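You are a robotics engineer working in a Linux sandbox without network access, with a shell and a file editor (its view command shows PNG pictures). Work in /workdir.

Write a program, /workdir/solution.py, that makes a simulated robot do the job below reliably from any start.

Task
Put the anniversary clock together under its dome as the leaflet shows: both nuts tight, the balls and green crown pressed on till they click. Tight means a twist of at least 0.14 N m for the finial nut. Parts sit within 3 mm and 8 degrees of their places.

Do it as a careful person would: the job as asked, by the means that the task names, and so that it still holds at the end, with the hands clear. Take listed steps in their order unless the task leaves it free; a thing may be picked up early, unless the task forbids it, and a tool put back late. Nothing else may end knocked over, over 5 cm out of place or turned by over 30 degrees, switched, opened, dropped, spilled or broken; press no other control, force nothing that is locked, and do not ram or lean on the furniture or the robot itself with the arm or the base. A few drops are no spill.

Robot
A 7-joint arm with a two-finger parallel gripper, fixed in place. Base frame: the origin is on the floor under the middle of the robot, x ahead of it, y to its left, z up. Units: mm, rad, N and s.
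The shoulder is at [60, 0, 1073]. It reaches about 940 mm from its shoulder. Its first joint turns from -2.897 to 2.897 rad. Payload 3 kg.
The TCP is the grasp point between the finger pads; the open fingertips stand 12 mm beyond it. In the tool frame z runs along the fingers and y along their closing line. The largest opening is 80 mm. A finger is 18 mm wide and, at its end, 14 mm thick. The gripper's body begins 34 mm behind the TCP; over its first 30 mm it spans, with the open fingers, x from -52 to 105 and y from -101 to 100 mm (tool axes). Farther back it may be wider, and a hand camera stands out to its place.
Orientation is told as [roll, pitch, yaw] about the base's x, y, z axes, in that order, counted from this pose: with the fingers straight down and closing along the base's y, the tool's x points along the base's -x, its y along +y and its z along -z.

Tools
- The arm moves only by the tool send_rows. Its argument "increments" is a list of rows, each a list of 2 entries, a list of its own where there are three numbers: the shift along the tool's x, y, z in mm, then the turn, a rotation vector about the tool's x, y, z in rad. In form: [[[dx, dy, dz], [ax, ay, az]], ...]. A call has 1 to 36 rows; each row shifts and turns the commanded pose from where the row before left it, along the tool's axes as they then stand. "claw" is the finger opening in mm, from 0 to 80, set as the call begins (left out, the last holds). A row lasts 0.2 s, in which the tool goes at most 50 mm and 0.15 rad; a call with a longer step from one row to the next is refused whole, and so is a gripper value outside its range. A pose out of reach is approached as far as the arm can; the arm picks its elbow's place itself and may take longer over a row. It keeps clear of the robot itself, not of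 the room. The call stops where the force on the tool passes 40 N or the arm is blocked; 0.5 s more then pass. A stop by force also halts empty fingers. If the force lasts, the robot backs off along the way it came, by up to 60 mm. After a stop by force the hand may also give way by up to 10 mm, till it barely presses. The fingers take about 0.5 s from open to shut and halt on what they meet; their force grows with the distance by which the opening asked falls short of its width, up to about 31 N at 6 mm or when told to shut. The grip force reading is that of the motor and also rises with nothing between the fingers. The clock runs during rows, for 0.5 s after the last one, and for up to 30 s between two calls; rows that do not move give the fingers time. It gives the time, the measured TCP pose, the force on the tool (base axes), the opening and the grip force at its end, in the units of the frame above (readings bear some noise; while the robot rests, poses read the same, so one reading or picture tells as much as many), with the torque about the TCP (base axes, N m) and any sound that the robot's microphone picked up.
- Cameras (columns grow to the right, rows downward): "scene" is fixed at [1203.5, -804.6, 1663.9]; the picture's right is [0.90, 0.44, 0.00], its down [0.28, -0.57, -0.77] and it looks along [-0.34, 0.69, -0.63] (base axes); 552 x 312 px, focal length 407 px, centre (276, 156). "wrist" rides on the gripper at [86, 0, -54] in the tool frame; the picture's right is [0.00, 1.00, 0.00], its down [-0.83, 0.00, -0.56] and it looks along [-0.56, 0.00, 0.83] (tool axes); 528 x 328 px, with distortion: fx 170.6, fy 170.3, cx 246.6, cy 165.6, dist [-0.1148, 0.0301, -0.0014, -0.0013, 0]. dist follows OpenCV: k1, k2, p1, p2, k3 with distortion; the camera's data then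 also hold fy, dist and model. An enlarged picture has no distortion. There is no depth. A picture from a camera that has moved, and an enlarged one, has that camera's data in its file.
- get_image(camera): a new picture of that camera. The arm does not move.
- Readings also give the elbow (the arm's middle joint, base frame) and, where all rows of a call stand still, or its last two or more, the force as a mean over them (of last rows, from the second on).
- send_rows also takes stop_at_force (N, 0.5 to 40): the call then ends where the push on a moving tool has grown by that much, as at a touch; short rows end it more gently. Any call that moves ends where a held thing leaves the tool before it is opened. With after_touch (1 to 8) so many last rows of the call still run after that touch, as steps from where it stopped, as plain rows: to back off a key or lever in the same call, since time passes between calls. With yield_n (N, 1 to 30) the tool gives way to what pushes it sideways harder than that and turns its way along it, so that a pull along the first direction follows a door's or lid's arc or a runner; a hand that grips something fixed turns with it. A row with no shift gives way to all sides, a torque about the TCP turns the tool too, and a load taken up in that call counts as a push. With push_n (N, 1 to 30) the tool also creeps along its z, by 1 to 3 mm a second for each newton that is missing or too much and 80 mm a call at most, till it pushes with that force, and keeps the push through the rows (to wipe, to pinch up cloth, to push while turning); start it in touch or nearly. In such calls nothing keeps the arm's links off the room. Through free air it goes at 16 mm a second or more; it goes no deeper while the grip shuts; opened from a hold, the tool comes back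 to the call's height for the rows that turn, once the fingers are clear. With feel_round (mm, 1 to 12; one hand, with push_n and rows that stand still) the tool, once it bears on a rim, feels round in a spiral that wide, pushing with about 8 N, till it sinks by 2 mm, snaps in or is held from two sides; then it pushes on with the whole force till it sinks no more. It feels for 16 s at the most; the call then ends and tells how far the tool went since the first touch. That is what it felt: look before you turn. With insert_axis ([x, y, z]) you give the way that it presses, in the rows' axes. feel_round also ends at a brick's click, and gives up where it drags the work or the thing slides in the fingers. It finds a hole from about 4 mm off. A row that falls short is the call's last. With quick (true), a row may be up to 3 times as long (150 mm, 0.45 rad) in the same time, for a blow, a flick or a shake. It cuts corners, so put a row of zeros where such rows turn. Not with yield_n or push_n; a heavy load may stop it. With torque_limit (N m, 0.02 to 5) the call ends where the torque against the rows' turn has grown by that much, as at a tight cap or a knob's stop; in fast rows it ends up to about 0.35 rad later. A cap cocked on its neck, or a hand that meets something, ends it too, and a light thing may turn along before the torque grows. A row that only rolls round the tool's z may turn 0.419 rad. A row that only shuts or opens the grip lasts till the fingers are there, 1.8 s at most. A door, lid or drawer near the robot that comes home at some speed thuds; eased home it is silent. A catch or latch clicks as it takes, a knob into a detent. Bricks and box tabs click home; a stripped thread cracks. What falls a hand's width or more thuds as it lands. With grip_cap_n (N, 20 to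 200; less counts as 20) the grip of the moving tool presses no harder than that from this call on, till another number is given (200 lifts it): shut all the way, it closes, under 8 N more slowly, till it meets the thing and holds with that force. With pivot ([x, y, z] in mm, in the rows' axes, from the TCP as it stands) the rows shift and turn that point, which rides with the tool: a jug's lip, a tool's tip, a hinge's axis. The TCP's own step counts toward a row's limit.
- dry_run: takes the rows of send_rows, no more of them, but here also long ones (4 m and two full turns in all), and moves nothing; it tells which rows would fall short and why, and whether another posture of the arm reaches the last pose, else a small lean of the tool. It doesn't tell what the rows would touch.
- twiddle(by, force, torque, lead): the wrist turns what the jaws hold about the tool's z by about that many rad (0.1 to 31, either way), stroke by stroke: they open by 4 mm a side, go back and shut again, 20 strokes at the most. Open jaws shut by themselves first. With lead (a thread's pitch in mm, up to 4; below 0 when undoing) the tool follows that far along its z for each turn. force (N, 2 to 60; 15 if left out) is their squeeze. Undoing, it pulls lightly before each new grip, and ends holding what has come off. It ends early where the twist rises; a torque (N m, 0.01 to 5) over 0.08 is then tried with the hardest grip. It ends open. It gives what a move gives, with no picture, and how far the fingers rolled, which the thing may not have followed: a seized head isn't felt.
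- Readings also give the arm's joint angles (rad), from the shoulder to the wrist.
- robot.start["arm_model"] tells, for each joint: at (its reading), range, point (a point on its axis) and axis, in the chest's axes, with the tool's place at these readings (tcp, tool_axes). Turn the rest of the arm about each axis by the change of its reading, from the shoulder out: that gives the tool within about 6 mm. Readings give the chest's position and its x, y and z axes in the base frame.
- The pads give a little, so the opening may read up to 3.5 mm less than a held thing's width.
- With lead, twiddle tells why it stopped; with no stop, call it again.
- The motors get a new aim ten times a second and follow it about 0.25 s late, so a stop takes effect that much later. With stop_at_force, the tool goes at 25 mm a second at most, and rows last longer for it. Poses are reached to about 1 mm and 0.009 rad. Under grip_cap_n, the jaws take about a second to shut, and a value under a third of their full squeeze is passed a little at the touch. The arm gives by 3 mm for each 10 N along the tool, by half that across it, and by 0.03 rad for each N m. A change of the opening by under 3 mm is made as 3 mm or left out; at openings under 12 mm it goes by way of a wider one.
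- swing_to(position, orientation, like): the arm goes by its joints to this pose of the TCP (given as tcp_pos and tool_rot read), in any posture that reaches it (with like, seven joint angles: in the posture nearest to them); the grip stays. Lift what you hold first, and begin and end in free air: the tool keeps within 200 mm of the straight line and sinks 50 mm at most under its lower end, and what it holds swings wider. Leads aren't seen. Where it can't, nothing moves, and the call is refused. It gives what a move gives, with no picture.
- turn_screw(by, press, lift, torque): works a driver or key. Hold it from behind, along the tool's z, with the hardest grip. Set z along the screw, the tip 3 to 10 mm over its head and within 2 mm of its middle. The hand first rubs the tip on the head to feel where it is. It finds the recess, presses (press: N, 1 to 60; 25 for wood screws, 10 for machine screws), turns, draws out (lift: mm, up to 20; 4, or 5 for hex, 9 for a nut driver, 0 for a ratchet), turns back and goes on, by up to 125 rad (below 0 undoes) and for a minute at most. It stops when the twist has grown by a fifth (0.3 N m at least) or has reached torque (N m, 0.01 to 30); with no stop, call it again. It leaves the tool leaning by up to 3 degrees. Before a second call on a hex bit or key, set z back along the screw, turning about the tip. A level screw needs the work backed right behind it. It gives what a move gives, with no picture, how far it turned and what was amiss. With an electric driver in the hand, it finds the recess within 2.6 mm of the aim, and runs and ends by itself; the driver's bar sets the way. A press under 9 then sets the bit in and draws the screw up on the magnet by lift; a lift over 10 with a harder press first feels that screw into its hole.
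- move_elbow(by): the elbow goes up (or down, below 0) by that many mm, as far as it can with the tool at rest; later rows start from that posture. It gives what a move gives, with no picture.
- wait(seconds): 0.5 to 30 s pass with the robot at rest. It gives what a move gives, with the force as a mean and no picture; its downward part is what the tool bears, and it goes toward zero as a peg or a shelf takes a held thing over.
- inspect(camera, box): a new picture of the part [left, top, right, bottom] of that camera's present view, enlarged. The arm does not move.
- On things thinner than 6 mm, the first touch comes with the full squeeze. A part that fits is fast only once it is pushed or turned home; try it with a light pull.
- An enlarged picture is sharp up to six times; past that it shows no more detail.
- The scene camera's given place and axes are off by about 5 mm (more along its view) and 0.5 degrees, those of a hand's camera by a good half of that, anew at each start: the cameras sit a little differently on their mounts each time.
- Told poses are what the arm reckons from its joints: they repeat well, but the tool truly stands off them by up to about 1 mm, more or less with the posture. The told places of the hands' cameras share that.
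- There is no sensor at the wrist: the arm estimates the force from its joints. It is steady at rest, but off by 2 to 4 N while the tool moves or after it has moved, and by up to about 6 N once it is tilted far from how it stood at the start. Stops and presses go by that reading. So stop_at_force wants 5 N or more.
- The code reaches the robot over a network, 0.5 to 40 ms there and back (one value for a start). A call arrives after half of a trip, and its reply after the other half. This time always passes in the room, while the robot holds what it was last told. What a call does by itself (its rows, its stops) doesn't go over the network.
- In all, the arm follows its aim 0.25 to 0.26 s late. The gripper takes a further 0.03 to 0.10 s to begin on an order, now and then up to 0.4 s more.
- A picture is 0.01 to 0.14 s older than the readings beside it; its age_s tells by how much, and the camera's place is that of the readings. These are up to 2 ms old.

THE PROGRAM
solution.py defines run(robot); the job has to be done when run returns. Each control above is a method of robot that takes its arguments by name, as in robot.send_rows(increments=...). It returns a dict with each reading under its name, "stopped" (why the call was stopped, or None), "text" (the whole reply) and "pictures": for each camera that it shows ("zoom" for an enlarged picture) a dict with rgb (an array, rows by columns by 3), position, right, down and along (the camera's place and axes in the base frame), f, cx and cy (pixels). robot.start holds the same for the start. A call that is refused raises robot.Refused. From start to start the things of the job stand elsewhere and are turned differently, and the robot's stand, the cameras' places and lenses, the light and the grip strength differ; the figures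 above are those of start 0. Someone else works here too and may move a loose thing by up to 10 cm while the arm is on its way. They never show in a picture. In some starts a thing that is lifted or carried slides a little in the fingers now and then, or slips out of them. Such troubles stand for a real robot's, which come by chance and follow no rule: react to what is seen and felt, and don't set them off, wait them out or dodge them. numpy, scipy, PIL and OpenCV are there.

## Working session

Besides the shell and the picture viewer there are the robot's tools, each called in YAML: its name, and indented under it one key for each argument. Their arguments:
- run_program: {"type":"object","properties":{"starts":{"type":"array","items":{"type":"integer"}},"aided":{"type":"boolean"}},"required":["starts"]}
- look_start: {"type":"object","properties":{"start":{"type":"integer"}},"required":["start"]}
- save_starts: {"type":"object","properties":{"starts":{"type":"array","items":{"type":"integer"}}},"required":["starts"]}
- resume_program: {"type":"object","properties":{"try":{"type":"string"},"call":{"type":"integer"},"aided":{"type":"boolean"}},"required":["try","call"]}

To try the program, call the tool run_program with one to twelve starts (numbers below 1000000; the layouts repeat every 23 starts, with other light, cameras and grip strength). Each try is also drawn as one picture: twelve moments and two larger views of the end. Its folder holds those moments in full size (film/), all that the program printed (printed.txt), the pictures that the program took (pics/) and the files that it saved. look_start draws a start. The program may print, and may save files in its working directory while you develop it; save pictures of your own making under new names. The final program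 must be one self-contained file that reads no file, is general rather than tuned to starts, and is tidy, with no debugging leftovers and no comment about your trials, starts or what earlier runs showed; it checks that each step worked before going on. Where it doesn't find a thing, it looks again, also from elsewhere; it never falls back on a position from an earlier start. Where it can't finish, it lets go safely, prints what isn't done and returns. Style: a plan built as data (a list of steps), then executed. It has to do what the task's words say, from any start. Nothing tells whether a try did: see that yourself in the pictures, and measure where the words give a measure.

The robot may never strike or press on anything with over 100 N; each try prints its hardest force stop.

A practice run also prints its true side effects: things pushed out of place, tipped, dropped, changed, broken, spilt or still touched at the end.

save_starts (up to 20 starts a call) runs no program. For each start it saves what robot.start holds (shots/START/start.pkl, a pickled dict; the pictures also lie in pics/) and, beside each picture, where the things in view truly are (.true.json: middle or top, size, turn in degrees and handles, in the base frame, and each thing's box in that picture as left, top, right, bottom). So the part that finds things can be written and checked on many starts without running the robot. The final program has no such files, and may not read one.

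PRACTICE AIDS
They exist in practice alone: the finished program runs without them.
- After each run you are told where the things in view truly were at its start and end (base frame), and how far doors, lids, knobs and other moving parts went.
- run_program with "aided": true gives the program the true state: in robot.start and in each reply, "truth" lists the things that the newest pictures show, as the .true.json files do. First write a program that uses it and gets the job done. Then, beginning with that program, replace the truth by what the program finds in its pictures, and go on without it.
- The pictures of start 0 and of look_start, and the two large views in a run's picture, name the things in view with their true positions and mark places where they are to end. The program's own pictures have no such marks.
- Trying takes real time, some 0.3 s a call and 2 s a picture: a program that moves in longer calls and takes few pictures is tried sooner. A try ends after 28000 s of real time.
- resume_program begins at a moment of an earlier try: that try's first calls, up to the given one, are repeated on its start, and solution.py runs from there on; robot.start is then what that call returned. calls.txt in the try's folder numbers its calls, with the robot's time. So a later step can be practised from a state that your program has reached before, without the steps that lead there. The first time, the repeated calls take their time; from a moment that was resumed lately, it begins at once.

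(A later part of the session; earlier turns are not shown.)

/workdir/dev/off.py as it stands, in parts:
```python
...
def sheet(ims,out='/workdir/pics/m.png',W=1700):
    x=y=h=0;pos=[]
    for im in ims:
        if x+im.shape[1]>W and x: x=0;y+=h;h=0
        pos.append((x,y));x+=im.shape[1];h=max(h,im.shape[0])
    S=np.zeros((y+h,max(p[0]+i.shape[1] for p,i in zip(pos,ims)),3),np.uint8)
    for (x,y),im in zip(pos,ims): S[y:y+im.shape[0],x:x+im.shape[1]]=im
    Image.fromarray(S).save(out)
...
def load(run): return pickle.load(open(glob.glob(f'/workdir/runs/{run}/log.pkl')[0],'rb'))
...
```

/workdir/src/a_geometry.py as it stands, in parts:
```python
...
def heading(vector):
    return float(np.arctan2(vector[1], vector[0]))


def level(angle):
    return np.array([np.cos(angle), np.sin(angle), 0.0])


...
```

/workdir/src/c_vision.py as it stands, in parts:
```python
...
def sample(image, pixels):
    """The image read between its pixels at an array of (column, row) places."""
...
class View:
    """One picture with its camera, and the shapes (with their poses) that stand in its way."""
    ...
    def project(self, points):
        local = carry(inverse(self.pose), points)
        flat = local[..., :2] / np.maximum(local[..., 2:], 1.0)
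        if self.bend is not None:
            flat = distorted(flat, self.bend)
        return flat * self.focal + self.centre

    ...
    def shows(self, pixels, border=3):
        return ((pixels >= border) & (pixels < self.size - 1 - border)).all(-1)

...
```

run_program:
  starts: [46,47,49,50,51,52,54,55,56,57,58,59]
  aided: true

```text
start 46: the program ran to its end; ended at 22 s after 37 calls; force stops 0; side effects: none; picture: runs/028_start46/film.png
truly, at the start (base frame, mm): clock base middle [721.0, 271.0, 801.0], turned 122.0 degrees; pendulum middle [677.0, 453.0, 769.0], turned 3.0 degrees; pillar foot middle [508.0, 337.0, 757.0], turned -94.0 degrees; clock pillar middle [716.0, 73.0, 771.0], turned 119.0 degrees; pillar foot middle [418.0, 231.0, 746.0], turned 28.0 degrees; clock pillar middle [560.0, 345.0, 771.0], turned 138.0 degrees; clock platform middle [909.0, -203.0, 747.0], turned 10.0 degrees; clock movement middle [638.0, 118.0, 781.0], turned 69.0 degrees; glass dome middle [897.0, 148.0, 860.0], turned -161.0 degrees; pendulum ball middle [391.0, 497.0, 749.0], turned -166.0 degrees; pendulum ball middle [403.0, 276.0, 749.0], turned -1.0 degrees; pendulum ball middle [504.0, 151.0, 749.0], turned 106.0 degrees; pendulum ball middle [542.0, 532.0, 749.0], turned -133.0 degrees; finial nut middle [554.0, 184.0, 749.0], turned 8.0 degrees; finial nut middle [788.0, 74.0, 749.0], turned 129.0 degrees; clock crown middle [626.0, 361.0, 748.0], turned -22.0 degrees
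truly, at the end (base frame, mm): clock base middle [721.0, 271.0, 801.0], turned 122.0 degrees; pendulum middle [677.0, 453.0, 769.0], turned 3.0 degrees; pillar foot middle [508.0, 337.0, 757.0], turned -94.0 degrees; clock pillar middle [716.0, 73.0, 771.0], turned 119.0 degrees; pillar foot middle [418.0, 231.0, 746.0], turned 28.0 degrees; clock pillar middle [560.0, 345.0, 771.0], turned 138.0 degrees; clock platform middle [909.0, -203.0, 747.0], turned 10.0 degrees; clock movement middle [638.0, 118.0, 781.0], turned 69.0 degrees; glass dome middle [897.0, 148.0, 860.0], turned -161.0 degrees; pendulum ball middle [391.0, 497.0, 749.0], turned -166.0 degrees; pendulum ball middle [403.0, 276.0, 749.0], turned -1.0 degrees; pendulum ball middle [504.0, 151.0, 749.0], turned 106.0 degrees; pendulum ball middle [542.0, 532.0, 749.0], turned -133.0 degrees; finial nut middle [554.0, 184.0, 749.0], turned 8.0 degrees; finial nut middle [788.0, 74.0, 749.0], turned 129.0 degrees; clock crown middle [626.0, 361.0, 748.0], turned -22.0 degrees
[-5. 16. 38. 59.] 17 27

start 47: the program ran to its end; ended at 22 s after 38 calls; force stops 0; side effects: none; picture: runs/028_start47/film.png
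truly, at the start (base frame, mm): clock base middle [300.0, 490.0, 801.0], turned 0.0 degrees; pendulum middle [298.0, 643.0, 769.0], turned 52.0 degrees; pillar foot middle [128.0, 571.0, 746.0], turned -110.0 degrees; clock pillar middle [273.0, 285.0, 771.0], turned 61.0 degrees; pillar foot middle [141.0, 525.0, 746.0], turned 33.0 degrees; clock pillar middle [138.0, 609.0, 771.0], turned 91.0 degrees; clock platform middle [499.0, 412.0, 751.0], turned 152.0 degrees; clock movement middle [213.0, 340.0, 781.0], turned -156.0 degrees; glass dome middle [555.0, 614.0, 860.0], turned 78.0 degrees; pendulum ball middle [124.0, 300.0, 749.0], turned -108.0 degrees; finial nut middle [423.0, 630.0, 749.0], turned -176.0 degrees; finial nut middle [526.0, 496.0, 749.0], turned -15.0 degrees; clock crown middle [211.0, 684.0, 748.0], turned 128.0 degrees; platform rest middle [556.0, 371.0, 749.0], turned 29.0 degrees; clock parts board middle [33.0, 391.0, 749.0], turned 2.0 degrees
truly, at the end (base frame, mm): clock base middle [300.0, 490.0, 801.0], turned 0.0 degrees; pendulum middle [298.0, 643.0, 769.0], turned 52.0 degrees; pillar foot middle [128.0, 571.0, 746.0], turned -110.0 degrees; clock pillar middle [273.0, 285.0, 771.0], turned 61.0 degrees; pillar foot middle [141.0, 525.0, 746.0], turned 33.0 degrees; clock pillar middle [138.0, 609.0, 771.0], turned 91.0 degrees; clock platform middle [499.0, 412.0, 751.0], turned 152.0 degrees; clock movement middle [213.0, 340.0, 781.0], turned -156.0 degrees; glass dome middle [555.0, 614.0, 860.0], turned 78.0 degrees; pendulum ball middle [-9.0, 636.0, 749.0], turned -115.0 degrees; pendulum ball middle [94.0, 396.0, 760.0], turned 114.0 degrees; pendulum ball middle [124.0, 300.0, 749.0], turned -108.0 degrees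; pendulum ball middle [39.0, 509.0, 749.0], turned -28.0 degrees; finial nut middle [423.0, 630.0, 749.0], turned -176.0 degrees; finial nut middle [526.0, 496.0, 749.0], turned -15.0 degrees; clock crown middle [211.0, 684.0, 748.0], turned 128.0 degrees
[ 43.  66.  88. 111.] 18 27

start 49: the program ran to its end; ended at 21 s after 37 calls; force stops 0; side effects: none; picture: runs/028_start49/film.png
truly, at the start (base frame, mm): clock base middle [493.0, 502.0, 801.0], turned -47.0 degrees; pendulum middle [378.0, 645.0, 769.0], turned 44.0 degrees; pillar foot middle [354.0, 776.0, 746.0], turned -17.0 degrees; clock pillar middle [144.0, 563.0, 771.0], turned 100.0 degrees; pillar foot middle [424.0, 717.0, 746.0], turned -48.0 degrees; clock pillar middle [132.0, 699.0, 747.0], turned -138.0 degrees; clock platform middle [568.0, 172.0, 751.0], turned 63.0 degrees; clock movement middle [589.0, 398.0, 781.0], turned -37.0 degrees; glass dome middle [818.0, 239.0, 860.0], turned -120.0 degrees; pendulum ball middle [178.0, 496.0, 749.0], turned -154.0 degrees; pendulum ball middle [352.0, 378.0, 749.0], turned 128.0 degrees; pendulum ball middle [260.0, 521.0, 760.0], turned 25.0 degrees; pendulum ball middle [181.0, 723.0, 749.0], turned -44.0 degrees; finial nut middle [347.0, 452.0, 749.0], turned 32.0 degrees; finial nut middle [690.0, 440.0, 749.0], turned -14.0 degrees; clock crown middle [566.0, 613.0, 748.0], turned -146.0 degrees
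truly, at the end (base frame, mm): clock base middle [493.0, 502.0, 801.0], turned -47.0 degrees; pendulum middle [378.0, 645.0, 769.0], turned 44.0 degrees; pillar foot middle [354.0, 776.0, 746.0], turned -17.0 degrees; clock pillar middle [144.0, 563.0, 771.0], turned 100.0 degrees; pillar foot middle [424.0, 717.0, 746.0], turned -48.0 degrees; clock pillar middle [132.0, 699.0, 747.0], turned -138.0 degrees; clock platform middle [568.0, 172.0, 751.0], turned 63.0 degrees; clock movement middle [589.0, 398.0, 781.0], turned -37.0 degrees; glass dome middle [818.0, 239.0, 860.0], turned -120.0 degrees; pendulum ball middle [178.0, 496.0, 749.0], turned -154.0 degrees; pendulum ball middle [352.0, 378.0, 749.0], turned 128.0 degrees; pendulum ball middle [260.0, 521.0, 760.0], turned 25.0 degrees; pendulum ball middle [181.0, 723.0, 749.0], turned -44.0 degrees; finial nut middle [347.0, 452.0, 749.0], turned 32.0 degrees; finial nut middle [690.0, 440.0, 749.0], turned -14.0 degrees; clock crown middle [566.0, 613.0, 748.0], turned -146.0 degrees
[79. 56. 32.  9.] 16 27

start 50: the program ran to its end; ended at 22 s after 37 calls; force stops 0; side effects: none; picture: runs/028_start50/film.png
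truly, at the start (base frame, mm): clock base middle [550.0, 413.0, 801.0], turned -48.0 degrees; pendulum middle [473.0, 721.0, 769.0], turned -125.0 degrees; pillar foot middle [434.0, 564.0, 746.0], turned -129.0 degrees; clock pillar middle [184.0, 596.0, 771.0], turned 174.0 degrees; pillar foot middle [447.0, 507.0, 746.0], turned -17.0 degrees; clock pillar middle [146.0, 553.0, 771.0], turned 115.0 degrees; clock platform middle [667.0, 173.0, 765.0], turned -119.0 degrees; clock movement middle [406.0, 352.0, 781.0], turned 48.0 degrees; glass dome middle [909.0, 278.0, 860.0], turned 72.0 degrees; pendulum ball middle [367.0, 378.0, 749.0], turned -41.0 degrees; pendulum ball middle [301.0, 421.0, 749.0], turned 26.0 degrees; pendulum ball middle [592.0, 603.0, 749.0], turned -70.0 degrees; pendulum ball middle [281.0, 472.0, 749.0], turned -83.0 degrees; finial nut middle [457.0, 317.0, 749.0], turned 41.0 degrees; finial nut middle [506.0, 284.0, 749.0], turned -104.0 degrees; clock crown middle [637.0, 556.0, 748.0], turned 38.0 degrees
truly, at the end (base frame, mm): clock base middle [550.0, 413.0, 801.0], turned -48.0 degrees; pendulum middle [473.0, 721.0, 769.0], turned -125.0 degrees; pillar foot middle [434.0, 564.0, 746.0], turned -129.0 degrees; clock pillar middle [184.0, 596.0, 771.0], turned 174.0 degrees; pillar foot middle [447.0, 507.0, 746.0], turned -17.0 degrees; clock pillar middle [146.0, 553.0, 771.0], turned 115.0 degrees; clock platform middle [667.0, 173.0, 765.0], turned -119.0 degrees; clock movement middle [406.0, 352.0, 781.0], turned 48.0 degrees; glass dome middle [909.0, 278.0, 860.0], turned 72.0 degrees; pendulum ball middle [301.0, 421.0, 749.0], turned 26.0 degrees; pendulum ball middle [592.0, 603.0, 749.0], turned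 -70.0 degrees; pendulum ball middle [281.0, 472.0, 749.0], turned -83.0 degrees; finial nut middle [457.0, 317.0, 749.0], turned 41.0 degrees; finial nut middle [506.0, 284.0, 749.0], turned -104.0 degrees; clock crown middle [637.0, 556.0, 748.0], turned 38.0 degrees; platform rest middle [629.0, 174.0, 749.0], turned -16.0 degrees
[83. 60. 38. 15.] 17 27

start 51: the program ran to its end; ended at 28 s after 50 calls; force stops 0; side effects: none; picture: runs/028_start51/film.png
truly, at the start (base frame, mm): clock base middle [580.0, 198.0, 801.0], turned 85.0 degrees; pendulum middle [518.0, 408.0, 769.0], turned -107.0 degrees; pillar foot middle [603.0, 315.0, 746.0], turned 174.0 degrees; clock pillar middle [278.0, 394.0, 771.0], turned -13.0 degrees; pillar foot middle [451.0, 299.0, 746.0], turned 17.0 degrees; clock pillar middle [621.0, 460.0, 771.0], turned 78.0 degrees; clock platform middle [520.0, -83.0, 747.0], turned -53.0 degrees; clock movement middle [360.0, -266.0, 781.0], turned 60.0 degrees; glass dome middle [569.0, -257.0, 860.0], turned 63.0 degrees; pendulum ball middle [415.0, 567.0, 749.0], turned -149.0 degrees; pendulum ball middle [320.0, 533.0, 749.0], turned -101.0 degrees; pendulum ball middle [404.0, 266.0, 749.0], turned -138.0 degrees; pendulum ball middle [376.0, 113.0, 749.0], turned 10.0 degrees; finial nut middle [325.0, -194.0, 749.0], turned 88.0 degrees; finial nut middle [493.0, 18.0, 749.0], turned 169.0 degrees; clock crown middle [667.0, 476.0, 748.0], turned 82.0 degrees
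truly, at the end (base frame, mm): clock base middle [580.0, 198.0, 801.0], turned 85.0 degrees; pendulum middle [518.0, 408.0, 769.0], turned -107.0 degrees; pillar foot middle [603.0, 315.0, 746.0], turned 174.0 degrees; clock pillar middle [278.0, 394.0, 771.0], turned -13.0 degrees; pillar foot middle [451.0, 299.0, 746.0], turned 17.0 degrees; clock pillar middle [621.0, 460.0, 771.0], turned 78.0 degrees; clock platform middle [520.0, -83.0, 747.0], turned -53.0 degrees; clock movement middle [360.0, -266.0, 781.0], turned 60.0 degrees; glass dome middle [569.0, -257.0, 860.0], turned 63.0 degrees; pendulum ball middle [415.0, 567.0, 749.0], turned -149.0 degrees; pendulum ball middle [320.0, 533.0, 749.0], turned -101.0 degrees; pendulum ball middle [404.0, 266.0, 749.0], turned -138.0 degrees; pendulum ball middle [376.0, 113.0, 749.0], turned 10.0 degrees; finial nut middle [493.0, 18.0, 749.0], turned 169.0 degrees; clock crown middle [667.0, 476.0, 748.0], turned 82.0 degrees; clock leaflet middle [836.0, 183.0, 873.0], turned -88.0 degrees
[ 55.  32.  10. -12. -34. -57.] 18 37

start 52: the program ran to its end; ended at 24 s after 43 calls; force stops 0; side effects: none; picture: runs/028_start52/film.png
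truly, at the start (base frame, mm): clock base middle [417.0, 531.0, 801.0], turned -70.0 degrees; pendulum middle [197.0, 395.0, 769.0], turned -35.0 degrees; pillar foot middle [151.0, 736.0, 746.0], turned -72.0 degrees; clock pillar middle [347.0, 349.0, 771.0], turned -94.0 degrees; pillar foot middle [234.0, 624.0, 746.0], turned -111.0 degrees; clock pillar middle [122.0, 423.0, 771.0], turned 143.0 degrees; clock platform middle [531.0, 87.0, 747.0], turned 25.0 degrees; clock movement middle [608.0, 479.0, 781.0], turned -32.0 degrees; glass dome middle [656.0, 260.0, 860.0], turned 4.0 degrees; pendulum ball middle [246.0, 785.0, 749.0], turned 83.0 degrees; pendulum ball middle [305.0, 670.0, 749.0], turned 132.0 degrees; pendulum ball middle [257.0, 337.0, 749.0], turned -156.0 degrees; pendulum ball middle [99.0, 656.0, 760.0], turned -134.0 degrees; finial nut middle [275.0, 467.0, 749.0], turned 114.0 degrees; finial nut middle [555.0, 402.0, 749.0], turned -177.0 degrees; clock crown middle [158.0, 456.0, 748.0], turned 51.0 degrees
truly, at the end (base frame, mm): clock base middle [417.0, 531.0, 801.0], turned -70.0 degrees; pendulum middle [197.0, 395.0, 769.0], turned -35.0 degrees; pillar foot middle [151.0, 736.0, 746.0], turned -72.0 degrees; clock pillar middle [347.0, 349.0, 771.0], turned -94.0 degrees; pillar foot middle [234.0, 624.0, 746.0], turned -111.0 degrees; clock pillar middle [122.0, 423.0, 771.0], turned 143.0 degrees; clock platform middle [531.0, 87.0, 747.0], turned 25.0 degrees; clock movement middle [608.0, 479.0, 781.0], turned -32.0 degrees; glass dome middle [656.0, 260.0, 860.0], turned 4.0 degrees; pendulum ball middle [246.0, 785.0, 749.0], turned 83.0 degrees; pendulum ball middle [305.0, 670.0, 749.0], turned 132.0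 degrees; pendulum ball middle [257.0, 337.0, 749.0], turned -156.0 degrees; pendulum ball middle [99.0, 656.0, 760.0], turned -134.0 degrees; finial nut middle [275.0, 467.0, 749.0], turned 114.0 degrees; finial nut middle [555.0, 402.0, 749.0], turned -177.0 degrees; clock crown middle [158.0, 456.0, 748.0], turned 51.0 degrees
[ 7. 28. 48. 68. 89.] 16 32

start 54: the program ran to its end; ended at 27 s after 50 calls; force stops 0; side effects: none; picture: runs/028_start54/film.png
truly, at the start (base frame, mm): clock base middle [212.0, 432.0, 801.0], turned 91.0 degrees; pendulum middle [170.0, 688.0, 769.0], turned -119.0 degrees; pillar foot middle [308.0, 541.0, 746.0], turned -137.0 degrees; clock pillar middle [381.0, 578.0, 771.0], turned -86.0 degrees; pillar foot middle [302.0, 609.0, 746.0], turned -142.0 degrees; clock pillar middle [20.0, 474.0, 771.0], turned -42.0 degrees; clock platform middle [491.0, 108.0, 747.0], turned 142.0 degrees; clock movement middle [490.0, 402.0, 781.0], turned -168.0 degrees; glass dome middle [647.0, 286.0, 860.0], turned 115.0 degrees; pendulum ball middle [252.0, 648.0, 749.0], turned 86.0 degrees; pendulum ball middle [-122.0, 677.0, 749.0], turned -106.0 degrees; pendulum ball middle [107.0, 744.0, 749.0], turned -179.0 degrees; pendulum ball middle [52.0, 763.0, 749.0], turned 93.0 degrees; finial nut middle [382.0, 395.0, 749.0], turned -131.0 degrees; finial nut middle [407.0, 111.0, 749.0], turned 105.0 degrees; clock crown middle [150.0, 792.0, 748.0], turned -39.0 degrees
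truly, at the end (base frame, mm): clock base middle [212.0, 432.0, 801.0], turned 91.0 degrees; pendulum middle [170.0, 688.0, 769.0], turned -119.0 degrees; pillar foot middle [308.0, 541.0, 746.0], turned -137.0 degrees; clock pillar middle [381.0, 578.0, 771.0], turned -86.0 degrees; pillar foot middle [302.0, 609.0, 746.0], turned -142.0 degrees; clock pillar middle [20.0, 474.0, 771.0], turned -42.0 degrees; clock platform middle [491.0, 108.0, 747.0], turned 142.0 degrees; clock movement middle [490.0, 402.0, 781.0], turned -168.0 degrees; glass dome middle [647.0, 286.0, 860.0], turned 115.0 degrees; pendulum ball middle [252.0, 648.0, 749.0], turned 86.0 degrees; pendulum ball middle [-122.0, 677.0, 749.0], turned -106.0 degrees; pendulum ball middle [107.0, 744.0, 749.0], turned -179.0 degrees; pendulum ball middle [52.0, 763.0, 749.0], turned 93.0 degrees; finial nut middle [382.0, 395.0, 749.0], turned -131.0 degrees; finial nut middle [407.0, 111.0, 749.0], turned 105.0 degrees; clock crown middle [150.0, 792.0, 748.0], turned -39.0 degrees
[-13.   9.  31.  53.  75.  97.] 16 37

start 55: the program ran to its end; ended at 24 s after 38 calls; force stops 0; side effects: none; picture: runs/028_start55/film.png
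truly, at the start (base frame, mm): clock base middle [479.0, 362.0, 801.0], turned -52.0 degrees; pendulum middle [529.0, 575.0, 769.0], turned 142.0 degrees; pillar foot middle [339.0, 450.0, 757.0], turned -170.0 degrees; clock pillar middle [222.0, 528.0, 771.0], turned -104.0 degrees; pillar foot middle [599.0, 445.0, 746.0], turned -115.0 degrees; clock pillar middle [371.0, 429.0, 771.0], turned -146.0 degrees; clock platform middle [723.0, 402.0, 747.0], turned -50.0 degrees; clock movement middle [638.0, 314.0, 781.0], turned -101.0 degrees; glass dome middle [902.0, 320.0, 860.0], turned -34.0 degrees; pendulum ball middle [406.0, 622.0, 749.0], turned 166.0 degrees; pendulum ball middle [295.0, 398.0, 749.0], turned 56.0 degrees; pendulum ball middle [587.0, 608.0, 749.0], turned 18.0 degrees; pendulum ball middle [316.0, 651.0, 749.0], turned -12.0 degrees; finial nut middle [686.0, 109.0, 749.0], turned -85.0 degrees; finial nut middle [546.0, 164.0, 749.0], turned -79.0 degrees; clock crown middle [635.0, 507.0, 748.0], turned -144.0 degrees
truly, at the end (base frame, mm): clock base middle [479.0, 362.0, 801.0], turned -52.0 degrees; pendulum middle [529.0, 575.0, 769.0], turned 142.0 degrees; pillar foot middle [339.0, 450.0, 757.0], turned -170.0 degrees; clock pillar middle [222.0, 528.0, 771.0], turned -104.0 degrees; pillar foot middle [599.0, 445.0, 746.0], turned -115.0 degrees; clock pillar middle [371.0, 429.0, 771.0], turned -146.0 degrees; clock platform middle [723.0, 402.0, 747.0], turned -50.0 degrees; clock movement middle [638.0, 314.0, 781.0], turned -101.0 degrees; glass dome middle [902.0, 320.0, 860.0], turned -34.0 degrees; pendulum ball middle [406.0, 622.0, 749.0], turned 166.0 degrees; pendulum ball middle [295.0, 398.0, 749.0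], turned 56.0 degrees; pendulum ball middle [587.0, 608.0, 749.0], turned 18.0 degrees; pendulum ball middle [316.0, 651.0, 749.0], turned -12.0 degrees; finial nut middle [686.0, 109.0, 749.0], turned -85.0 degrees; finial nut middle [546.0, 164.0, 749.0], turned -79.0 degrees; clock crown middle [635.0, 507.0, 748.0], turned -144.0 degrees
[17. 39. 61. 83.] 16 27

start 56: the program ran to its end; ended at 20 s after 37 calls; force stops 0; side effects: none; picture: runs/028_start56/film.png
truly, at the start (base frame, mm): clock base middle [480.0, 524.0, 801.0], turned -132.0 degrees; pendulum middle [260.0, 817.0, 769.0], turned 55.0 degrees; pillar foot middle [399.0, 623.0, 746.0], turned -178.0 degrees; clock pillar middle [300.0, 441.0, 771.0], turned 124.0 degrees; pillar foot middle [470.0, 700.0, 746.0], turned 95.0 degrees; clock pillar middle [47.0, 647.0, 771.0], turned -131.0 degrees; clock platform middle [596.0, 249.0, 751.0], turned 142.0 degrees; clock movement middle [411.0, 780.0, 781.0], turned 36.0 degrees; glass dome middle [799.0, 373.0, 860.0], turned 26.0 degrees; pendulum ball middle [17.0, 725.0, 749.0], turned -75.0 degrees; pendulum ball middle [95.0, 624.0, 749.0], turned -96.0 degrees; pendulum ball middle [285.0, 490.0, 749.0], turned 114.0 degrees; pendulum ball middle [164.0, 764.0, 760.0], turned -128.0 degrees; finial nut middle [468.0, 322.0, 749.0], turned -69.0 degrees; finial nut middle [392.0, 347.0, 749.0], turned 53.0 degrees; clock crown middle [333.0, 653.0, 748.0], turned -135.0 degrees
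truly, at the end (base frame, mm): clock base middle [480.0, 524.0, 801.0], turned -132.0 degrees; pendulum middle [260.0, 817.0, 769.0], turned 55.0 degrees; pillar foot middle [399.0, 623.0, 746.0], turned -178.0 degrees; clock pillar middle [300.0, 441.0, 771.0], turned 124.0 degrees; pillar foot middle [470.0, 700.0, 746.0], turned 95.0 degrees; clock pillar middle [47.0, 647.0, 771.0], turned -131.0 degrees; clock platform middle [596.0, 249.0, 751.0], turned 142.0 degrees; clock movement middle [411.0, 780.0, 781.0], turned 36.0 degrees; glass dome middle [799.0, 373.0, 860.0], turned 26.0 degrees; pendulum ball middle [17.0, 725.0, 749.0], turned -75.0 degrees; pendulum ball middle [95.0, 624.0, 749.0], turned -96.0 degrees; pendulum ball middle [285.0, 490.0, 749.0], turned 114.0 degrees; pendulum ball middle [164.0, 764.0, 760.0], turned -128.0 degrees; finial nut middle [468.0, 322.0, 749.0], turned -69.0 degrees; finial nut middle [392.0, 347.0, 749.0], turned 53.0 degrees; clock crown middle [333.0, 653.0, 748.0], turned -135.0 degrees
[85. 67. 49. 31.] 16 27

start 57: the program ran to its end; ended at 22 s after 43 calls; force stops 0; side effects: none; picture: runs/028_start57/film.png
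truly, at the start (base frame, mm): clock base middle [499.0, 504.0, 801.0], turned -59.0 degrees; pendulum middle [288.0, 420.0, 769.0], turned 79.0 degrees; pillar foot middle [72.0, 561.0, 746.0], turned -140.0 degrees; clock pillar middle [187.0, 698.0, 771.0], turned -92.0 degrees; pillar foot middle [412.0, 614.0, 746.0], turned -145.0 degrees; clock pillar middle [27.0, 584.0, 771.0], turned 2.0 degrees; clock platform middle [600.0, 264.0, 747.0], turned -63.0 degrees; clock movement middle [622.0, 370.0, 781.0], turned 77.0 degrees; glass dome middle [711.0, 138.0, 860.0], turned -51.0 degrees; pendulum ball middle [43.0, 630.0, 749.0], turned 145.0 degrees; pendulum ball middle [387.0, 574.0, 749.0], turned 0.0 degrees; pendulum ball middle [375.0, 308.0, 749.0], turned 162.0 degrees; pendulum ball middle [146.0, 450.0, 749.0], turned -17.0 degrees; finial nut middle [385.0, 400.0, 749.0], turned -133.0 degrees; finial nut middle [519.0, 159.0, 749.0], turned -149.0 degrees; clock crown middle [373.0, 443.0, 748.0], turned -112.0 degrees
truly, at the end (base frame, mm): clock base middle [499.0, 504.0, 801.0], turned -59.0 degrees; pendulum middle [288.0, 420.0, 769.0], turned 79.0 degrees; pillar foot middle [72.0, 561.0, 746.0], turned -140.0 degrees; clock pillar middle [187.0, 698.0, 771.0], turned -92.0 degrees; pillar foot middle [412.0, 614.0, 746.0], turned -145.0 degrees; clock pillar middle [27.0, 584.0, 771.0], turned 2.0 degrees; clock platform middle [600.0, 264.0, 747.0], turned -63.0 degrees; clock movement middle [622.0, 370.0, 781.0], turned 77.0 degrees; glass dome middle [711.0, 138.0, 860.0], turned -51.0 degrees; pendulum ball middle [43.0, 630.0, 749.0], turned 145.0 degrees; pendulum ball middle [387.0, 574.0, 749.0], turned 0.0 degrees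; pendulum ball middle [375.0, 308.0, 749.0], turned 162.0 degrees; pendulum ball middle [146.0, 450.0, 749.0], turned -17.0 degrees; finial nut middle [385.0, 400.0, 749.0], turned -133.0 degrees; finial nut middle [519.0, 159.0, 749.0], turned -149.0 degrees; clock crown middle [373.0, 443.0, 748.0], turned -112.0 degrees
[ 7. 28. 48. 68. 89.] 16 32

start 58: the program ran to its end; ended at 21 s after 37 calls; force stops 0; side effects: none; picture: runs/028_start58/film.png
truly, at the start (base frame, mm): clock base middle [662.0, 215.0, 801.0], turned 34.0 degrees; pendulum middle [545.0, 334.0, 769.0], turned -50.0 degrees; pillar foot middle [365.0, 503.0, 746.0], turned -9.0 degrees; clock pillar middle [535.0, 484.0, 771.0], turned -96.0 degrees; pillar foot middle [588.0, 441.0, 746.0], turned -7.0 degrees; clock pillar middle [845.0, 194.0, 771.0], turned -98.0 degrees; clock platform middle [775.0, 4.0, 759.0], turned -50.0 degrees; clock movement middle [810.0, 277.0, 781.0], turned 49.0 degrees; glass dome middle [967.0, 38.0, 860.0], turned -2.0 degrees; pendulum ball middle [561.0, 535.0, 749.0], turned 101.0 degrees; pendulum ball middle [387.0, 325.0, 760.0], turned 91.0 degrees; pendulum ball middle [328.0, 306.0, 760.0], turned 100.0 degrees; finial nut middle [613.0, 47.0, 749.0], turned 106.0 degrees; finial nut middle [801.0, -184.0, 749.0], turned 54.0 degrees; clock crown middle [413.0, 440.0, 748.0], turned -5.0 degrees; clock parts board middle [411.0, 296.0, 749.0], turned -45.0 degrees
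truly, at the end (base frame, mm): clock base middle [662.0, 215.0, 801.0], turned 34.0 degrees; pendulum middle [545.0, 334.0, 769.0], turned -50.0 degrees; pillar foot middle [365.0, 503.0, 746.0], turned -9.0 degrees; clock pillar middle [535.0, 484.0, 771.0], turned -96.0 degrees; pillar foot middle [588.0, 441.0, 746.0], turned -7.0 degrees; clock pillar middle [845.0, 194.0, 771.0], turned -98.0 degrees; clock platform middle [775.0, 4.0, 759.0], turned -50.0 degrees; clock movement middle [810.0, 277.0, 781.0], turned 49.0 degrees; glass dome middle [967.0, 38.0, 860.0], turned -2.0 degrees; pendulum ball middle [722.0, 363.0, 749.0], turned 142.0 degrees; pendulum ball middle [387.0, 325.0, 760.0], turned 91.0 degrees; pendulum ball middle [328.0, 306.0, 760.0], turned 100.0 degrees; finial nut middle [613.0, 47.0, 749.0], turned 106.0 degrees; finial nut middle [801.0, -184.0, 749.0], turned 54.0 degrees; clock crown middle [413.0, 440.0, 748.0], turned -5.0 degrees; platform rest middle [742.0, -24.0, 749.0], turned -60.0 degrees
[67. 42. 18. -7.] 17 27

start 59: the program ran to its end; ended at 24 s after 37 calls; force stops 0; side effects: none; picture: runs/028_start59/film.png
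truly, at the start (base frame, mm): clock base middle [679.0, -282.0, 801.0], turned -179.0 degrees; pendulum middle [650.0, -122.0, 769.0], turned 158.0 degrees; pillar foot middle [396.0, -147.0, 746.0], turned -128.0 degrees; clock pillar middle [555.0, -239.0, 771.0], turned -113.0 degrees; pillar foot middle [397.0, -249.0, 746.0], turned -122.0 degrees; clock pillar middle [430.0, -336.0, 771.0], turned 123.0 degrees; clock platform middle [503.0, -576.0, 761.0], turned -6.0 degrees; clock movement middle [394.0, -421.0, 781.0], turned -52.0 degrees; glass dome middle [739.0, -622.0, 860.0], turned -179.0 degrees; pendulum ball middle [374.0, -59.0, 749.0], turned 74.0 degrees; pendulum ball middle [666.0, 42.0, 749.0], turned -80.0 degrees; pendulum ball middle [684.0, 3.0, 749.0], turned 110.0 degrees; pendulum ball middle [444.0, -212.0, 749.0], turned 17.0 degrees; finial nut middle [465.0, -659.0, 749.0], turned 94.0 degrees; finial nut middle [433.0, -723.0, 749.0], turned -68.0 degrees; clock crown middle [495.0, 120.0, 748.0], turned 24.0 degrees
truly, at the end (base frame, mm): clock base middle [679.0, -282.0, 801.0], turned -179.0 degrees; pendulum middle [650.0, -122.0, 769.0], turned 158.0 degrees; pillar foot middle [396.0, -147.0, 746.0], turned -128.0 degrees; clock pillar middle [555.0, -239.0, 771.0], turned -113.0 degrees; pillar foot middle [397.0, -249.0, 746.0], turned -122.0 degrees; clock pillar middle [430.0, -336.0, 771.0], turned 123.0 degrees; clock platform middle [503.0, -576.0, 761.0], turned -6.0 degrees; clock movement middle [394.0, -421.0, 781.0], turned -52.0 degrees; glass dome middle [739.0, -622.0, 860.0], turned -179.0 degrees; pendulum ball middle [374.0, -59.0, 749.0], turned 74.0 degrees; pendulum ball middle [666.0,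 42.0, 749.0], turned -80.0 degrees; pendulum ball middle [684.0, 3.0, 749.0], turned 110.0 degrees; pendulum ball middle [444.0, -212.0, 749.0], turned 17.0 degrees; finial nut middle [465.0, -659.0, 749.0], turned 94.0 degrees; finial nut middle [433.0, -723.0, 749.0], turned -68.0 degrees; clock crown middle [495.0, 120.0, 748.0], turned 24.0 degrees
[-55. -32. -10.  13.] 16 27
```

run_program:
  starts: [60,62,63,64,65,66,67,68]
  aided: true

```text
start 60: the program ran to its end; ended at 27 s after 44 calls; force stops 0; side effects: none; picture: runs/029_start60/film.png
truly, at the start (base frame, mm): clock base middle [556.0, 238.0, 801.0], turned -49.0 degrees; pendulum middle [632.0, 371.0, 769.0], turned -26.0 degrees; pillar foot middle [392.0, 485.0, 746.0], turned 133.0 degrees; clock pillar middle [275.0, 462.0, 782.0], turned 48.0 degrees; pillar foot middle [424.0, 626.0, 746.0], turned 9.0 degrees; clock pillar middle [242.0, 351.0, 747.0], turned 141.0 degrees; clock platform middle [716.0, 174.0, 747.0], turned 29.0 degrees; clock movement middle [571.0, 424.0, 781.0], turned 61.0 degrees; glass dome middle [915.0, 154.0, 860.0], turned -43.0 degrees; pendulum ball middle [344.0, 453.0, 760.0], turned 77.0 degrees; pendulum ball middle [289.0, 320.0, 749.0], turned 136.0 degrees; pendulum ball middle [367.0, 170.0, 749.0], turned 16.0 degrees; finial nut middle [668.0, -115.0, 749.0], turned -57.0 degrees; finial nut middle [455.0, 164.0, 749.0], turned -105.0 degrees; clock crown middle [496.0, 372.0, 748.0], turned 38.0 degrees; clock parts board middle [335.0, 389.0, 749.0], turned -41.0 degrees
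truly, at the end (base frame, mm): clock base middle [556.0, 238.0, 801.0], turned -49.0 degrees; pendulum middle [632.0, 371.0, 769.0], turned -26.0 degrees; pillar foot middle [392.0, 485.0, 746.0], turned 133.0 degrees; clock pillar middle [275.0, 462.0, 782.0], turned 48.0 degrees; pillar foot middle [424.0, 626.0, 746.0], turned 9.0 degrees; clock pillar middle [242.0, 351.0, 747.0], turned 141.0 degrees; clock platform middle [716.0, 174.0, 747.0], turned 29.0 degrees; clock movement middle [571.0, 424.0, 781.0], turned 61.0 degrees; glass dome middle [915.0, 154.0, 860.0], turned -43.0 degrees; pendulum ball middle [344.0, 453.0, 760.0], turned 77.0 degrees; pendulum ball middle [289.0, 320.0, 749.0], turned 136.0 degrees; pendulum ball middle [367.0, 170.0, 749.0], turned 16.0 degrees; pendulum ball middle [477.0, 566.0, 749.0], turned -69.0 degrees; finial nut middle [668.0, -115.0, 749.0], turned -57.0 degrees; finial nut middle [455.0, 164.0, 749.0], turned -105.0 degrees; clock crown middle [496.0, 372.0, 748.0], turned 38.0 degrees
[81. 60. 40. 20. -1.] 18 32

start 62: the program ran to its end; ended at 25 s after 44 calls; force stops 0; side effects: none; picture: runs/029_start62/film.png
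truly, at the start (base frame, mm): clock base middle [458.0, 543.0, 801.0], turned -86.0 degrees; pendulum middle [289.0, 642.0, 769.0], turned -61.0 degrees; pillar foot middle [50.0, 660.0, 757.0], turned -133.0 degrees; clock pillar middle [279.0, 513.0, 771.0], turned 100.0 degrees; pillar foot middle [191.0, 740.0, 746.0], turned 49.0 degrees; clock pillar middle [263.0, 779.0, 771.0], turned 30.0 degrees; clock platform middle [605.0, 67.0, 747.0], turned 46.0 degrees; clock movement middle [614.0, 320.0, 781.0], turned -135.0 degrees; glass dome middle [803.0, 314.0, 860.0], turned 89.0 degrees; pendulum ball middle [65.0, 742.0, 749.0], turned -166.0 degrees; pendulum ball middle [201.0, 428.0, 749.0], turned -78.0 degrees; pendulum ball middle [167.0, 459.0, 749.0], turned -114.0 degrees; pendulum ball middle [281.0, 728.0, 749.0], turned 30.0 degrees; finial nut middle [668.0, 516.0, 749.0], turned -41.0 degrees; finial nut middle [512.0, 329.0, 749.0], turned 5.0 degrees; clock crown middle [368.0, 742.0, 748.0], turned 114.0 degrees
truly, at the end (base frame, mm): clock base middle [458.0, 543.0, 801.0], turned -86.0 degrees; pendulum middle [289.0, 642.0, 769.0], turned -61.0 degrees; pillar foot middle [50.0, 660.0, 757.0], turned -133.0 degrees; clock pillar middle [279.0, 513.0, 771.0], turned 100.0 degrees; pillar foot middle [191.0, 740.0, 746.0], turned 49.0 degrees; clock pillar middle [263.0, 779.0, 771.0], turned 30.0 degrees; clock platform middle [605.0, 67.0, 747.0], turned 46.0 degrees; clock movement middle [614.0, 320.0, 781.0], turned -135.0 degrees; glass dome middle [803.0, 314.0, 860.0], turned 89.0 degrees; pendulum ball middle [201.0, 428.0, 749.0], turned -78.0 degrees; pendulum ball middle [167.0, 459.0, 749.0], turned -114.0 degrees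; pendulum ball middle [281.0, 728.0, 749.0], turned 30.0 degrees; finial nut middle [668.0, 516.0, 749.0], turned -41.0 degrees; finial nut middle [512.0, 329.0, 749.0], turned 5.0 degrees; clock crown middle [368.0, 742.0, 748.0], turned 114.0 degrees; platform rest middle [467.0, 269.0, 749.0], turned -45.0 degrees
[91. 70. 49. 28.  7.] 17 32

start 63: the program ran to its end; ended at 21 s after 37 calls; force stops 0; side effects: none; picture: runs/029_start63/film.png
truly, at the start (base frame, mm): clock base middle [511.0, 550.0, 801.0], turned 160.0 degrees; pendulum middle [376.0, 439.0, 769.0], turned -14.0 degrees; pillar foot middle [247.0, 731.0, 746.0], turned -169.0 degrees; clock pillar middle [274.0, 522.0, 771.0], turned -76.0 degrees; pillar foot middle [218.0, 676.0, 746.0], turned -38.0 degrees; clock pillar middle [180.0, 526.0, 782.0], turned 56.0 degrees; clock platform middle [578.0, 53.0, 747.0], turned -26.0 degrees; clock movement middle [635.0, 459.0, 781.0], turned 43.0 degrees; glass dome middle [734.0, 286.0, 860.0], turned -42.0 degrees; pendulum ball middle [245.0, 436.0, 749.0], turned -163.0 degrees; pendulum ball middle [260.0, 371.0, 749.0], turned -3.0 degrees; pendulum ball middle [135.0, 656.0, 760.0], turned 126.0 degrees; pendulum ball middle [305.0, 774.0, 749.0], turned 110.0 degrees; finial nut middle [554.0, 214.0, 749.0], turned -176.0 degrees; finial nut middle [619.0, 140.0, 749.0], turned -104.0 degrees; clock crown middle [145.0, 496.0, 748.0], turned 85.0 degrees
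truly, at the end (base frame, mm): clock base middle [511.0, 550.0, 801.0], turned 160.0 degrees; pendulum middle [376.0, 439.0, 769.0], turned -14.0 degrees; pillar foot middle [247.0, 731.0, 746.0], turned -169.0 degrees; clock pillar middle [274.0, 522.0, 771.0], turned -76.0 degrees; pillar foot middle [218.0, 676.0, 746.0], turned -38.0 degrees; clock pillar middle [180.0, 526.0, 782.0], turned 56.0 degrees; clock platform middle [578.0, 53.0, 747.0], turned -26.0 degrees; clock movement middle [635.0, 459.0, 781.0], turned 43.0 degrees; glass dome middle [734.0, 286.0, 860.0], turned -42.0 degrees; pendulum ball middle [245.0, 436.0, 749.0], turned -163.0 degrees; pendulum ball middle [260.0, 371.0, 749.0], turned -3.0 degrees; pendulum ball middle [135.0, 656.0, 760.0], turned 126.0 degrees; pendulum ball middle [305.0, 774.0, 749.0], turned 110.0 degrees; finial nut middle [554.0, 214.0, 749.0], turned -176.0 degrees; finial nut middle [619.0, 140.0, 749.0], turned -104.0 degrees; clock crown middle [145.0, 496.0, 748.0], turned 85.0 degrees
[ 7. 30. 54. 77.] 16 27

start 64: the program ran to its end; ended at 22 s after 37 calls; force stops 0; side effects: none; picture: runs/029_start64/film.png
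truly, at the start (base frame, mm): clock base middle [642.0, -400.0, 801.0], turned -85.0 degrees; pendulum middle [712.0, -248.0, 769.0], turned -46.0 degrees; pillar foot middle [658.0, -160.0, 746.0], turned 157.0 degrees; clock pillar middle [399.0, -242.0, 771.0], turned 47.0 degrees; pillar foot middle [686.0, -47.0, 746.0], turned 98.0 degrees; clock pillar middle [602.0, -217.0, 747.0], turned -84.0 degrees; clock platform middle [490.0, -688.0, 751.0], turned -141.0 degrees; clock movement middle [578.0, -545.0, 781.0], turned 178.0 degrees; glass dome middle [730.0, -583.0, 860.0], turned -175.0 degrees; pendulum ball middle [543.0, -128.0, 760.0], turned 57.0 degrees; pendulum ball middle [385.0, -331.0, 749.0], turned 171.0 degrees; pendulum ball middle [608.0, -57.0, 749.0], turned -127.0 degrees; pendulum ball middle [744.0, -85.0, 749.0], turned -80.0 degrees; finial nut middle [390.0, -731.0, 749.0], turned -51.0 degrees; finial nut middle [494.0, -547.0, 749.0], turned 71.0 degrees; clock crown middle [554.0, 55.0, 748.0], turned 64.0 degrees
truly, at the end (base frame, mm): clock base middle [642.0, -400.0, 801.0], turned -85.0 degrees; pendulum middle [712.0, -248.0, 769.0], turned -46.0 degrees; pillar foot middle [658.0, -160.0, 746.0], turned 157.0 degrees; clock pillar middle [399.0, -242.0, 771.0], turned 47.0 degrees; pillar foot middle [686.0, -47.0, 746.0], turned 98.0 degrees; clock pillar middle [602.0, -217.0, 747.0], turned -84.0 degrees; clock platform middle [490.0, -688.0, 751.0], turned -141.0 degrees; clock movement middle [578.0, -545.0, 781.0], turned 178.0 degrees; glass dome middle [730.0, -583.0, 860.0], turned -175.0 degrees; pendulum ball middle [543.0, -128.0, 760.0], turned 57.0 degrees; pendulum ball middle [385.0, -331.0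, 749.0], turned 171.0 degrees; pendulum ball middle [608.0, -57.0, 749.0], turned -127.0 degrees; pendulum ball middle [744.0, -85.0, 749.0], turned -80.0 degrees; finial nut middle [390.0, -731.0, 749.0], turned -51.0 degrees; finial nut middle [494.0, -547.0, 749.0], turned 71.0 degrees; clock crown middle [554.0, 55.0, 748.0], turned 64.0 degrees
[ 19.  -6. -30. -55.] 17 27

start 65: the program ran to its end; ended at 22 s after 37 calls; force stops 0; side effects: none; picture: runs/029_start65/film.png
truly, at the start (base frame, mm): clock base middle [474.0, 409.0, 801.0], turned -43.0 degrees; pendulum middle [372.0, 690.0, 769.0], turned -41.0 degrees; pillar foot middle [221.0, 682.0, 746.0], turned -130.0 degrees; clock pillar middle [582.0, 527.0, 771.0], turned -19.0 degrees; pillar foot middle [331.0, 320.0, 746.0], turned 164.0 degrees; clock pillar middle [637.0, 445.0, 771.0], turned -70.0 degrees; clock platform middle [588.0, 203.0, 752.0], turned -135.0 degrees; clock movement middle [440.0, 252.0, 781.0], turned 134.0 degrees; glass dome middle [707.0, 78.0, 860.0], turned -122.0 degrees; pendulum ball middle [399.0, 602.0, 749.0], turned -164.0 degrees; pendulum ball middle [401.0, 514.0, 749.0], turned 121.0 degrees; pendulum ball middle [268.0, 552.0, 749.0], turned -179.0 degrees; pendulum ball middle [532.0, 307.0, 749.0], turned 146.0 degrees; finial nut middle [619.0, 353.0, 749.0], turned 158.0 degrees; finial nut middle [717.0, 421.0, 749.0], turned -80.0 degrees; clock crown middle [114.0, 487.0, 748.0], turned -166.0 degrees
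truly, at the end (base frame, mm): clock base middle [474.0, 409.0, 801.0], turned -43.0 degrees; pendulum middle [372.0, 690.0, 769.0], turned -41.0 degrees; pillar foot middle [221.0, 682.0, 746.0], turned -130.0 degrees; clock pillar middle [582.0, 527.0, 771.0], turned -19.0 degrees; pillar foot middle [331.0, 320.0, 746.0], turned 164.0 degrees; clock pillar middle [637.0, 445.0, 771.0], turned -70.0 degrees; clock platform middle [588.0, 203.0, 752.0], turned -135.0 degrees; clock movement middle [440.0, 252.0, 781.0], turned 134.0 degrees; glass dome middle [707.0, 78.0, 860.0], turned -122.0 degrees; pendulum ball middle [399.0, 602.0, 749.0], turned -164.0 degrees; pendulum ball middle [401.0, 514.0, 749.0], turned 121.0 degrees; pendulum ball middle [268.0, 552.0, 749.0], turned -179.0 degrees; pendulum ball middle [532.0, 307.0, 749.0], turned 146.0 degrees; finial nut middle [619.0, 353.0, 749.0], turned 158.0 degrees; finial nut middle [717.0, 421.0, 749.0], turned -80.0 degrees; clock crown middle [114.0, 487.0, 748.0], turned -166.0 degrees
[ 1. 26. 52. 77.] 16 27

start 66: the program ran to its end; ended at 23 s after 37 calls; force stops 0; side effects: none; picture: runs/029_start66/film.png
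truly, at the start (base frame, mm): clock base middle [523.0, 349.0, 801.0], turned 149.0 degrees; pendulum middle [402.0, 244.0, 769.0], turned -10.0 degrees; pillar foot middle [346.0, 554.0, 746.0], turned -42.0 degrees; clock pillar middle [249.0, 639.0, 771.0], turned -93.0 degrees; pillar foot middle [211.0, 607.0, 746.0], turned 76.0 degrees; clock pillar middle [207.0, 408.0, 771.0], turned -84.0 degrees; clock platform middle [766.0, 330.0, 747.0], turned 71.0 degrees; clock movement middle [619.0, 452.0, 781.0], turned -65.0 degrees; glass dome middle [898.0, 180.0, 860.0], turned -16.0 degrees; pendulum ball middle [346.0, 639.0, 749.0], turned -11.0 degrees; pendulum ball middle [339.0, 424.0, 760.0], turned -101.0 degrees; pendulum ball middle [292.0, 610.0, 749.0], turned -11.0 degrees; pendulum ball middle [689.0, 397.0, 749.0], turned -80.0 degrees; finial nut middle [778.0, 62.0, 749.0], turned -77.0 degrees; finial nut middle [658.0, 292.0, 749.0], turned -144.0 degrees; clock crown middle [560.0, 502.0, 748.0], turned 7.0 degrees
truly, at the end (base frame, mm): clock base middle [523.0, 349.0, 801.0], turned 149.0 degrees; pendulum middle [402.0, 244.0, 769.0], turned -10.0 degrees; pillar foot middle [346.0, 554.0, 746.0], turned -42.0 degrees; clock pillar middle [249.0, 639.0, 771.0], turned -93.0 degrees; pillar foot middle [211.0, 607.0, 746.0], turned 76.0 degrees; clock pillar middle [207.0, 408.0, 771.0], turned -84.0 degrees; clock platform middle [766.0, 330.0, 747.0], turned 71.0 degrees; clock movement middle [619.0, 452.0, 781.0], turned -65.0 degrees; glass dome middle [898.0, 180.0, 860.0], turned -16.0 degrees; pendulum ball middle [346.0, 639.0, 749.0], turned -11.0 degrees; pendulum ball middle [339.0, 424.0, 760.0], turned -101.0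 degrees; pendulum ball middle [292.0, 610.0, 749.0], turned -11.0 degrees; pendulum ball middle [689.0, 397.0, 749.0], turned -80.0 degrees; finial nut middle [778.0, 62.0, 749.0], turned -77.0 degrees; finial nut middle [658.0, 292.0, 749.0], turned -144.0 degrees; clock crown middle [560.0, 502.0, 748.0], turned 7.0 degrees
[83. 58. 34.  9.] 17 27

start 67: the program ran to its end; ended at 23 s after 38 calls; force stops 0; side effects: none; picture: runs/029_start67/film.png
truly, at the start (base frame, mm): clock base middle [506.0, 107.0, 801.0], turned 28.0 degrees; pendulum middle [566.0, 309.0, 769.0], turned -24.0 degrees; pillar foot middle [453.0, 378.0, 746.0], turned 53.0 degrees; clock pillar middle [651.0, 320.0, 771.0], turned -7.0 degrees; pillar foot middle [638.0, 447.0, 746.0], turned -145.0 degrees; clock pillar middle [607.0, 366.0, 771.0], turned -55.0 degrees; clock platform middle [820.0, 210.0, 747.0], turned -75.0 degrees; clock movement middle [744.0, 106.0, 781.0], turned 78.0 degrees; glass dome middle [896.0, -141.0, 860.0], turned -48.0 degrees; pendulum ball middle [462.0, 456.0, 749.0], turned 27.0 degrees; pendulum ball middle [653.0, 384.0, 749.0], turned 101.0 degrees; finial nut middle [905.0, 246.0, 749.0], turned -148.0 degrees; finial nut middle [859.0, 92.0, 749.0], turned -133.0 degrees; clock crown middle [349.0, 550.0, 748.0], turned 90.0 degrees; clock parts board middle [382.0, 325.0, 749.0], turned -45.0 degrees
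truly, at the end (base frame, mm): clock base middle [506.0, 107.0, 801.0], turned 28.0 degrees; pendulum middle [566.0, 309.0, 769.0], turned -24.0 degrees; pillar foot middle [453.0, 378.0, 746.0], turned 53.0 degrees; clock pillar middle [651.0, 320.0, 771.0], turned -7.0 degrees; pillar foot middle [638.0, 447.0, 746.0], turned -145.0 degrees; clock pillar middle [607.0, 366.0, 771.0], turned -55.0 degrees; clock platform middle [820.0, 210.0, 747.0], turned -75.0 degrees; clock movement middle [744.0, 106.0, 781.0], turned 78.0 degrees; glass dome middle [896.0, -141.0, 860.0], turned -48.0 degrees; pendulum ball middle [462.0, 456.0, 749.0], turned 27.0 degrees; pendulum ball middle [653.0, 384.0, 749.0], turned 101.0 degrees; pendulum ball middle [662.0, 192.0, 749.0], turned -39.0 degrees; pendulum ball middle [651.0, 258.0, 749.0], turned -33.0 degrees; finial nut middle [905.0, 246.0, 749.0], turned -148.0 degrees; finial nut middle [859.0, 92.0, 749.0], turned -133.0 degrees; clock crown middle [349.0, 550.0, 748.0], turned 90.0 degrees
[ 3. 22. 42. 61.] 17 27

start 68: the program ran to its end; ended at 22 s after 37 calls; force stops 0; side effects: none; picture: runs/029_start68/film.png
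truly, at the start (base frame, mm): clock base middle [601.0, 229.0, 801.0], turned -45.0 degrees; pendulum middle [731.0, 398.0, 769.0], turned -120.0 degrees; pillar foot middle [653.0, 335.0, 746.0], turned 20.0 degrees; clock pillar middle [495.0, 557.0, 771.0], turned 175.0 degrees; pillar foot middle [330.0, 442.0, 750.0], turned -127.0 degrees; clock pillar middle [707.0, 154.0, 771.0], turned 155.0 degrees; clock platform middle [508.0, 144.0, 747.0], turned -39.0 degrees; clock movement middle [831.0, 222.0, 781.0], turned -12.0 degrees; glass dome middle [982.0, 62.0, 860.0], turned -149.0 degrees; pendulum ball middle [416.0, 193.0, 749.0], turned -92.0 degrees; pendulum ball middle [410.0, 363.0, 760.0], turned -157.0 degrees; finial nut middle [778.0, 71.0, 749.0], turned -64.0 degrees; finial nut middle [849.0, -101.0, 749.0], turned 161.0 degrees; clock crown middle [331.0, 489.0, 748.0], turned 9.0 degrees; clock parts board middle [413.0, 343.0, 749.0], turned -47.0 degrees
truly, at the end (base frame, mm): clock base middle [601.0, 229.0, 801.0], turned -45.0 degrees; pendulum middle [731.0, 398.0, 769.0], turned -120.0 degrees; pillar foot middle [653.0, 335.0, 746.0], turned 20.0 degrees; clock pillar middle [495.0, 557.0, 771.0], turned 175.0 degrees; pillar foot middle [330.0, 442.0, 750.0], turned -127.0 degrees; clock pillar middle [707.0, 154.0, 771.0], turned 155.0 degrees; clock platform middle [508.0, 144.0, 747.0], turned -39.0 degrees; clock movement middle [831.0, 222.0, 781.0], turned -12.0 degrees; glass dome middle [982.0, 62.0, 860.0], turned -149.0 degrees; pendulum ball middle [416.0, 193.0, 749.0], turned -92.0 degrees; pendulum ball middle [559.0, 555.0, 749.0], turned 72.0 degrees; pendulum ball middle [633.0, 392.0, 749.0], turned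 -25.0 degrees; pendulum ball middle [410.0, 363.0, 760.0], turned -157.0 degrees; finial nut middle [778.0, 71.0, 749.0], turned -64.0 degrees; finial nut middle [849.0, -101.0, 749.0], turned 161.0 degrees; clock crown middle [331.0, 489.0, 748.0], turned 9.0 degrees
[73. 48. 24. -1.] 17 27
```

```bash
cd /workdir && cat > dev/data.py <<'EOF'
exec(open('/workdir/dev/off.py').read())
def survey_data(s):
    D=load(f'02[789]_start{s}')
    tiles=[View(d,D['error']) for d in D['log'] if d['tag']=='tile']
    T={(t['name'],tuple(t['centre'])):t for t in D['start']['truth']}
    for d in D['log']:
        if d['tag'] in('wide','tile'):
            for t in d['truth']: T[(t['name'],tuple(t['centre']))]=t
    return D,tiles,list(T.values())
EOF
cat > dev/m17.py <<'EOF'
exec(open('/workdir/dev/data.py').read())
import warnings;warnings.simplefilter('ignore')
ims=[]
for s in map(int,sys.argv[1:]):
    D,tiles,T=survey_data(s)
    b=[t for t in T if t['name']=='clock base'][0]['centre'];a=heading(np.mean([t['centre'] for t in T],0)-(60,0,0))
    u,w=np.meshgrid(np.arange(750,-750,-2.),np.arange(1080,130,-2.))
    P=np.array([60,0,746.])+w[...,None]*level(a)+u[...,None]*level(a+np.pi/2)
    st=[]
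    for v in tiles:
        px=v.project(P);im=sample(v.rgb,px).astype(np.float32);im[~v.shows(px)]=np.nan;st.append(im)
    m=np.nan_to_num(np.nanmedian(st,0)).astype(np.uint8);ims.append(m)
sheet(ims,W=1500)
EOF
python3 dev/m17.py 53 59 67 49
```

```text
(no output)
```

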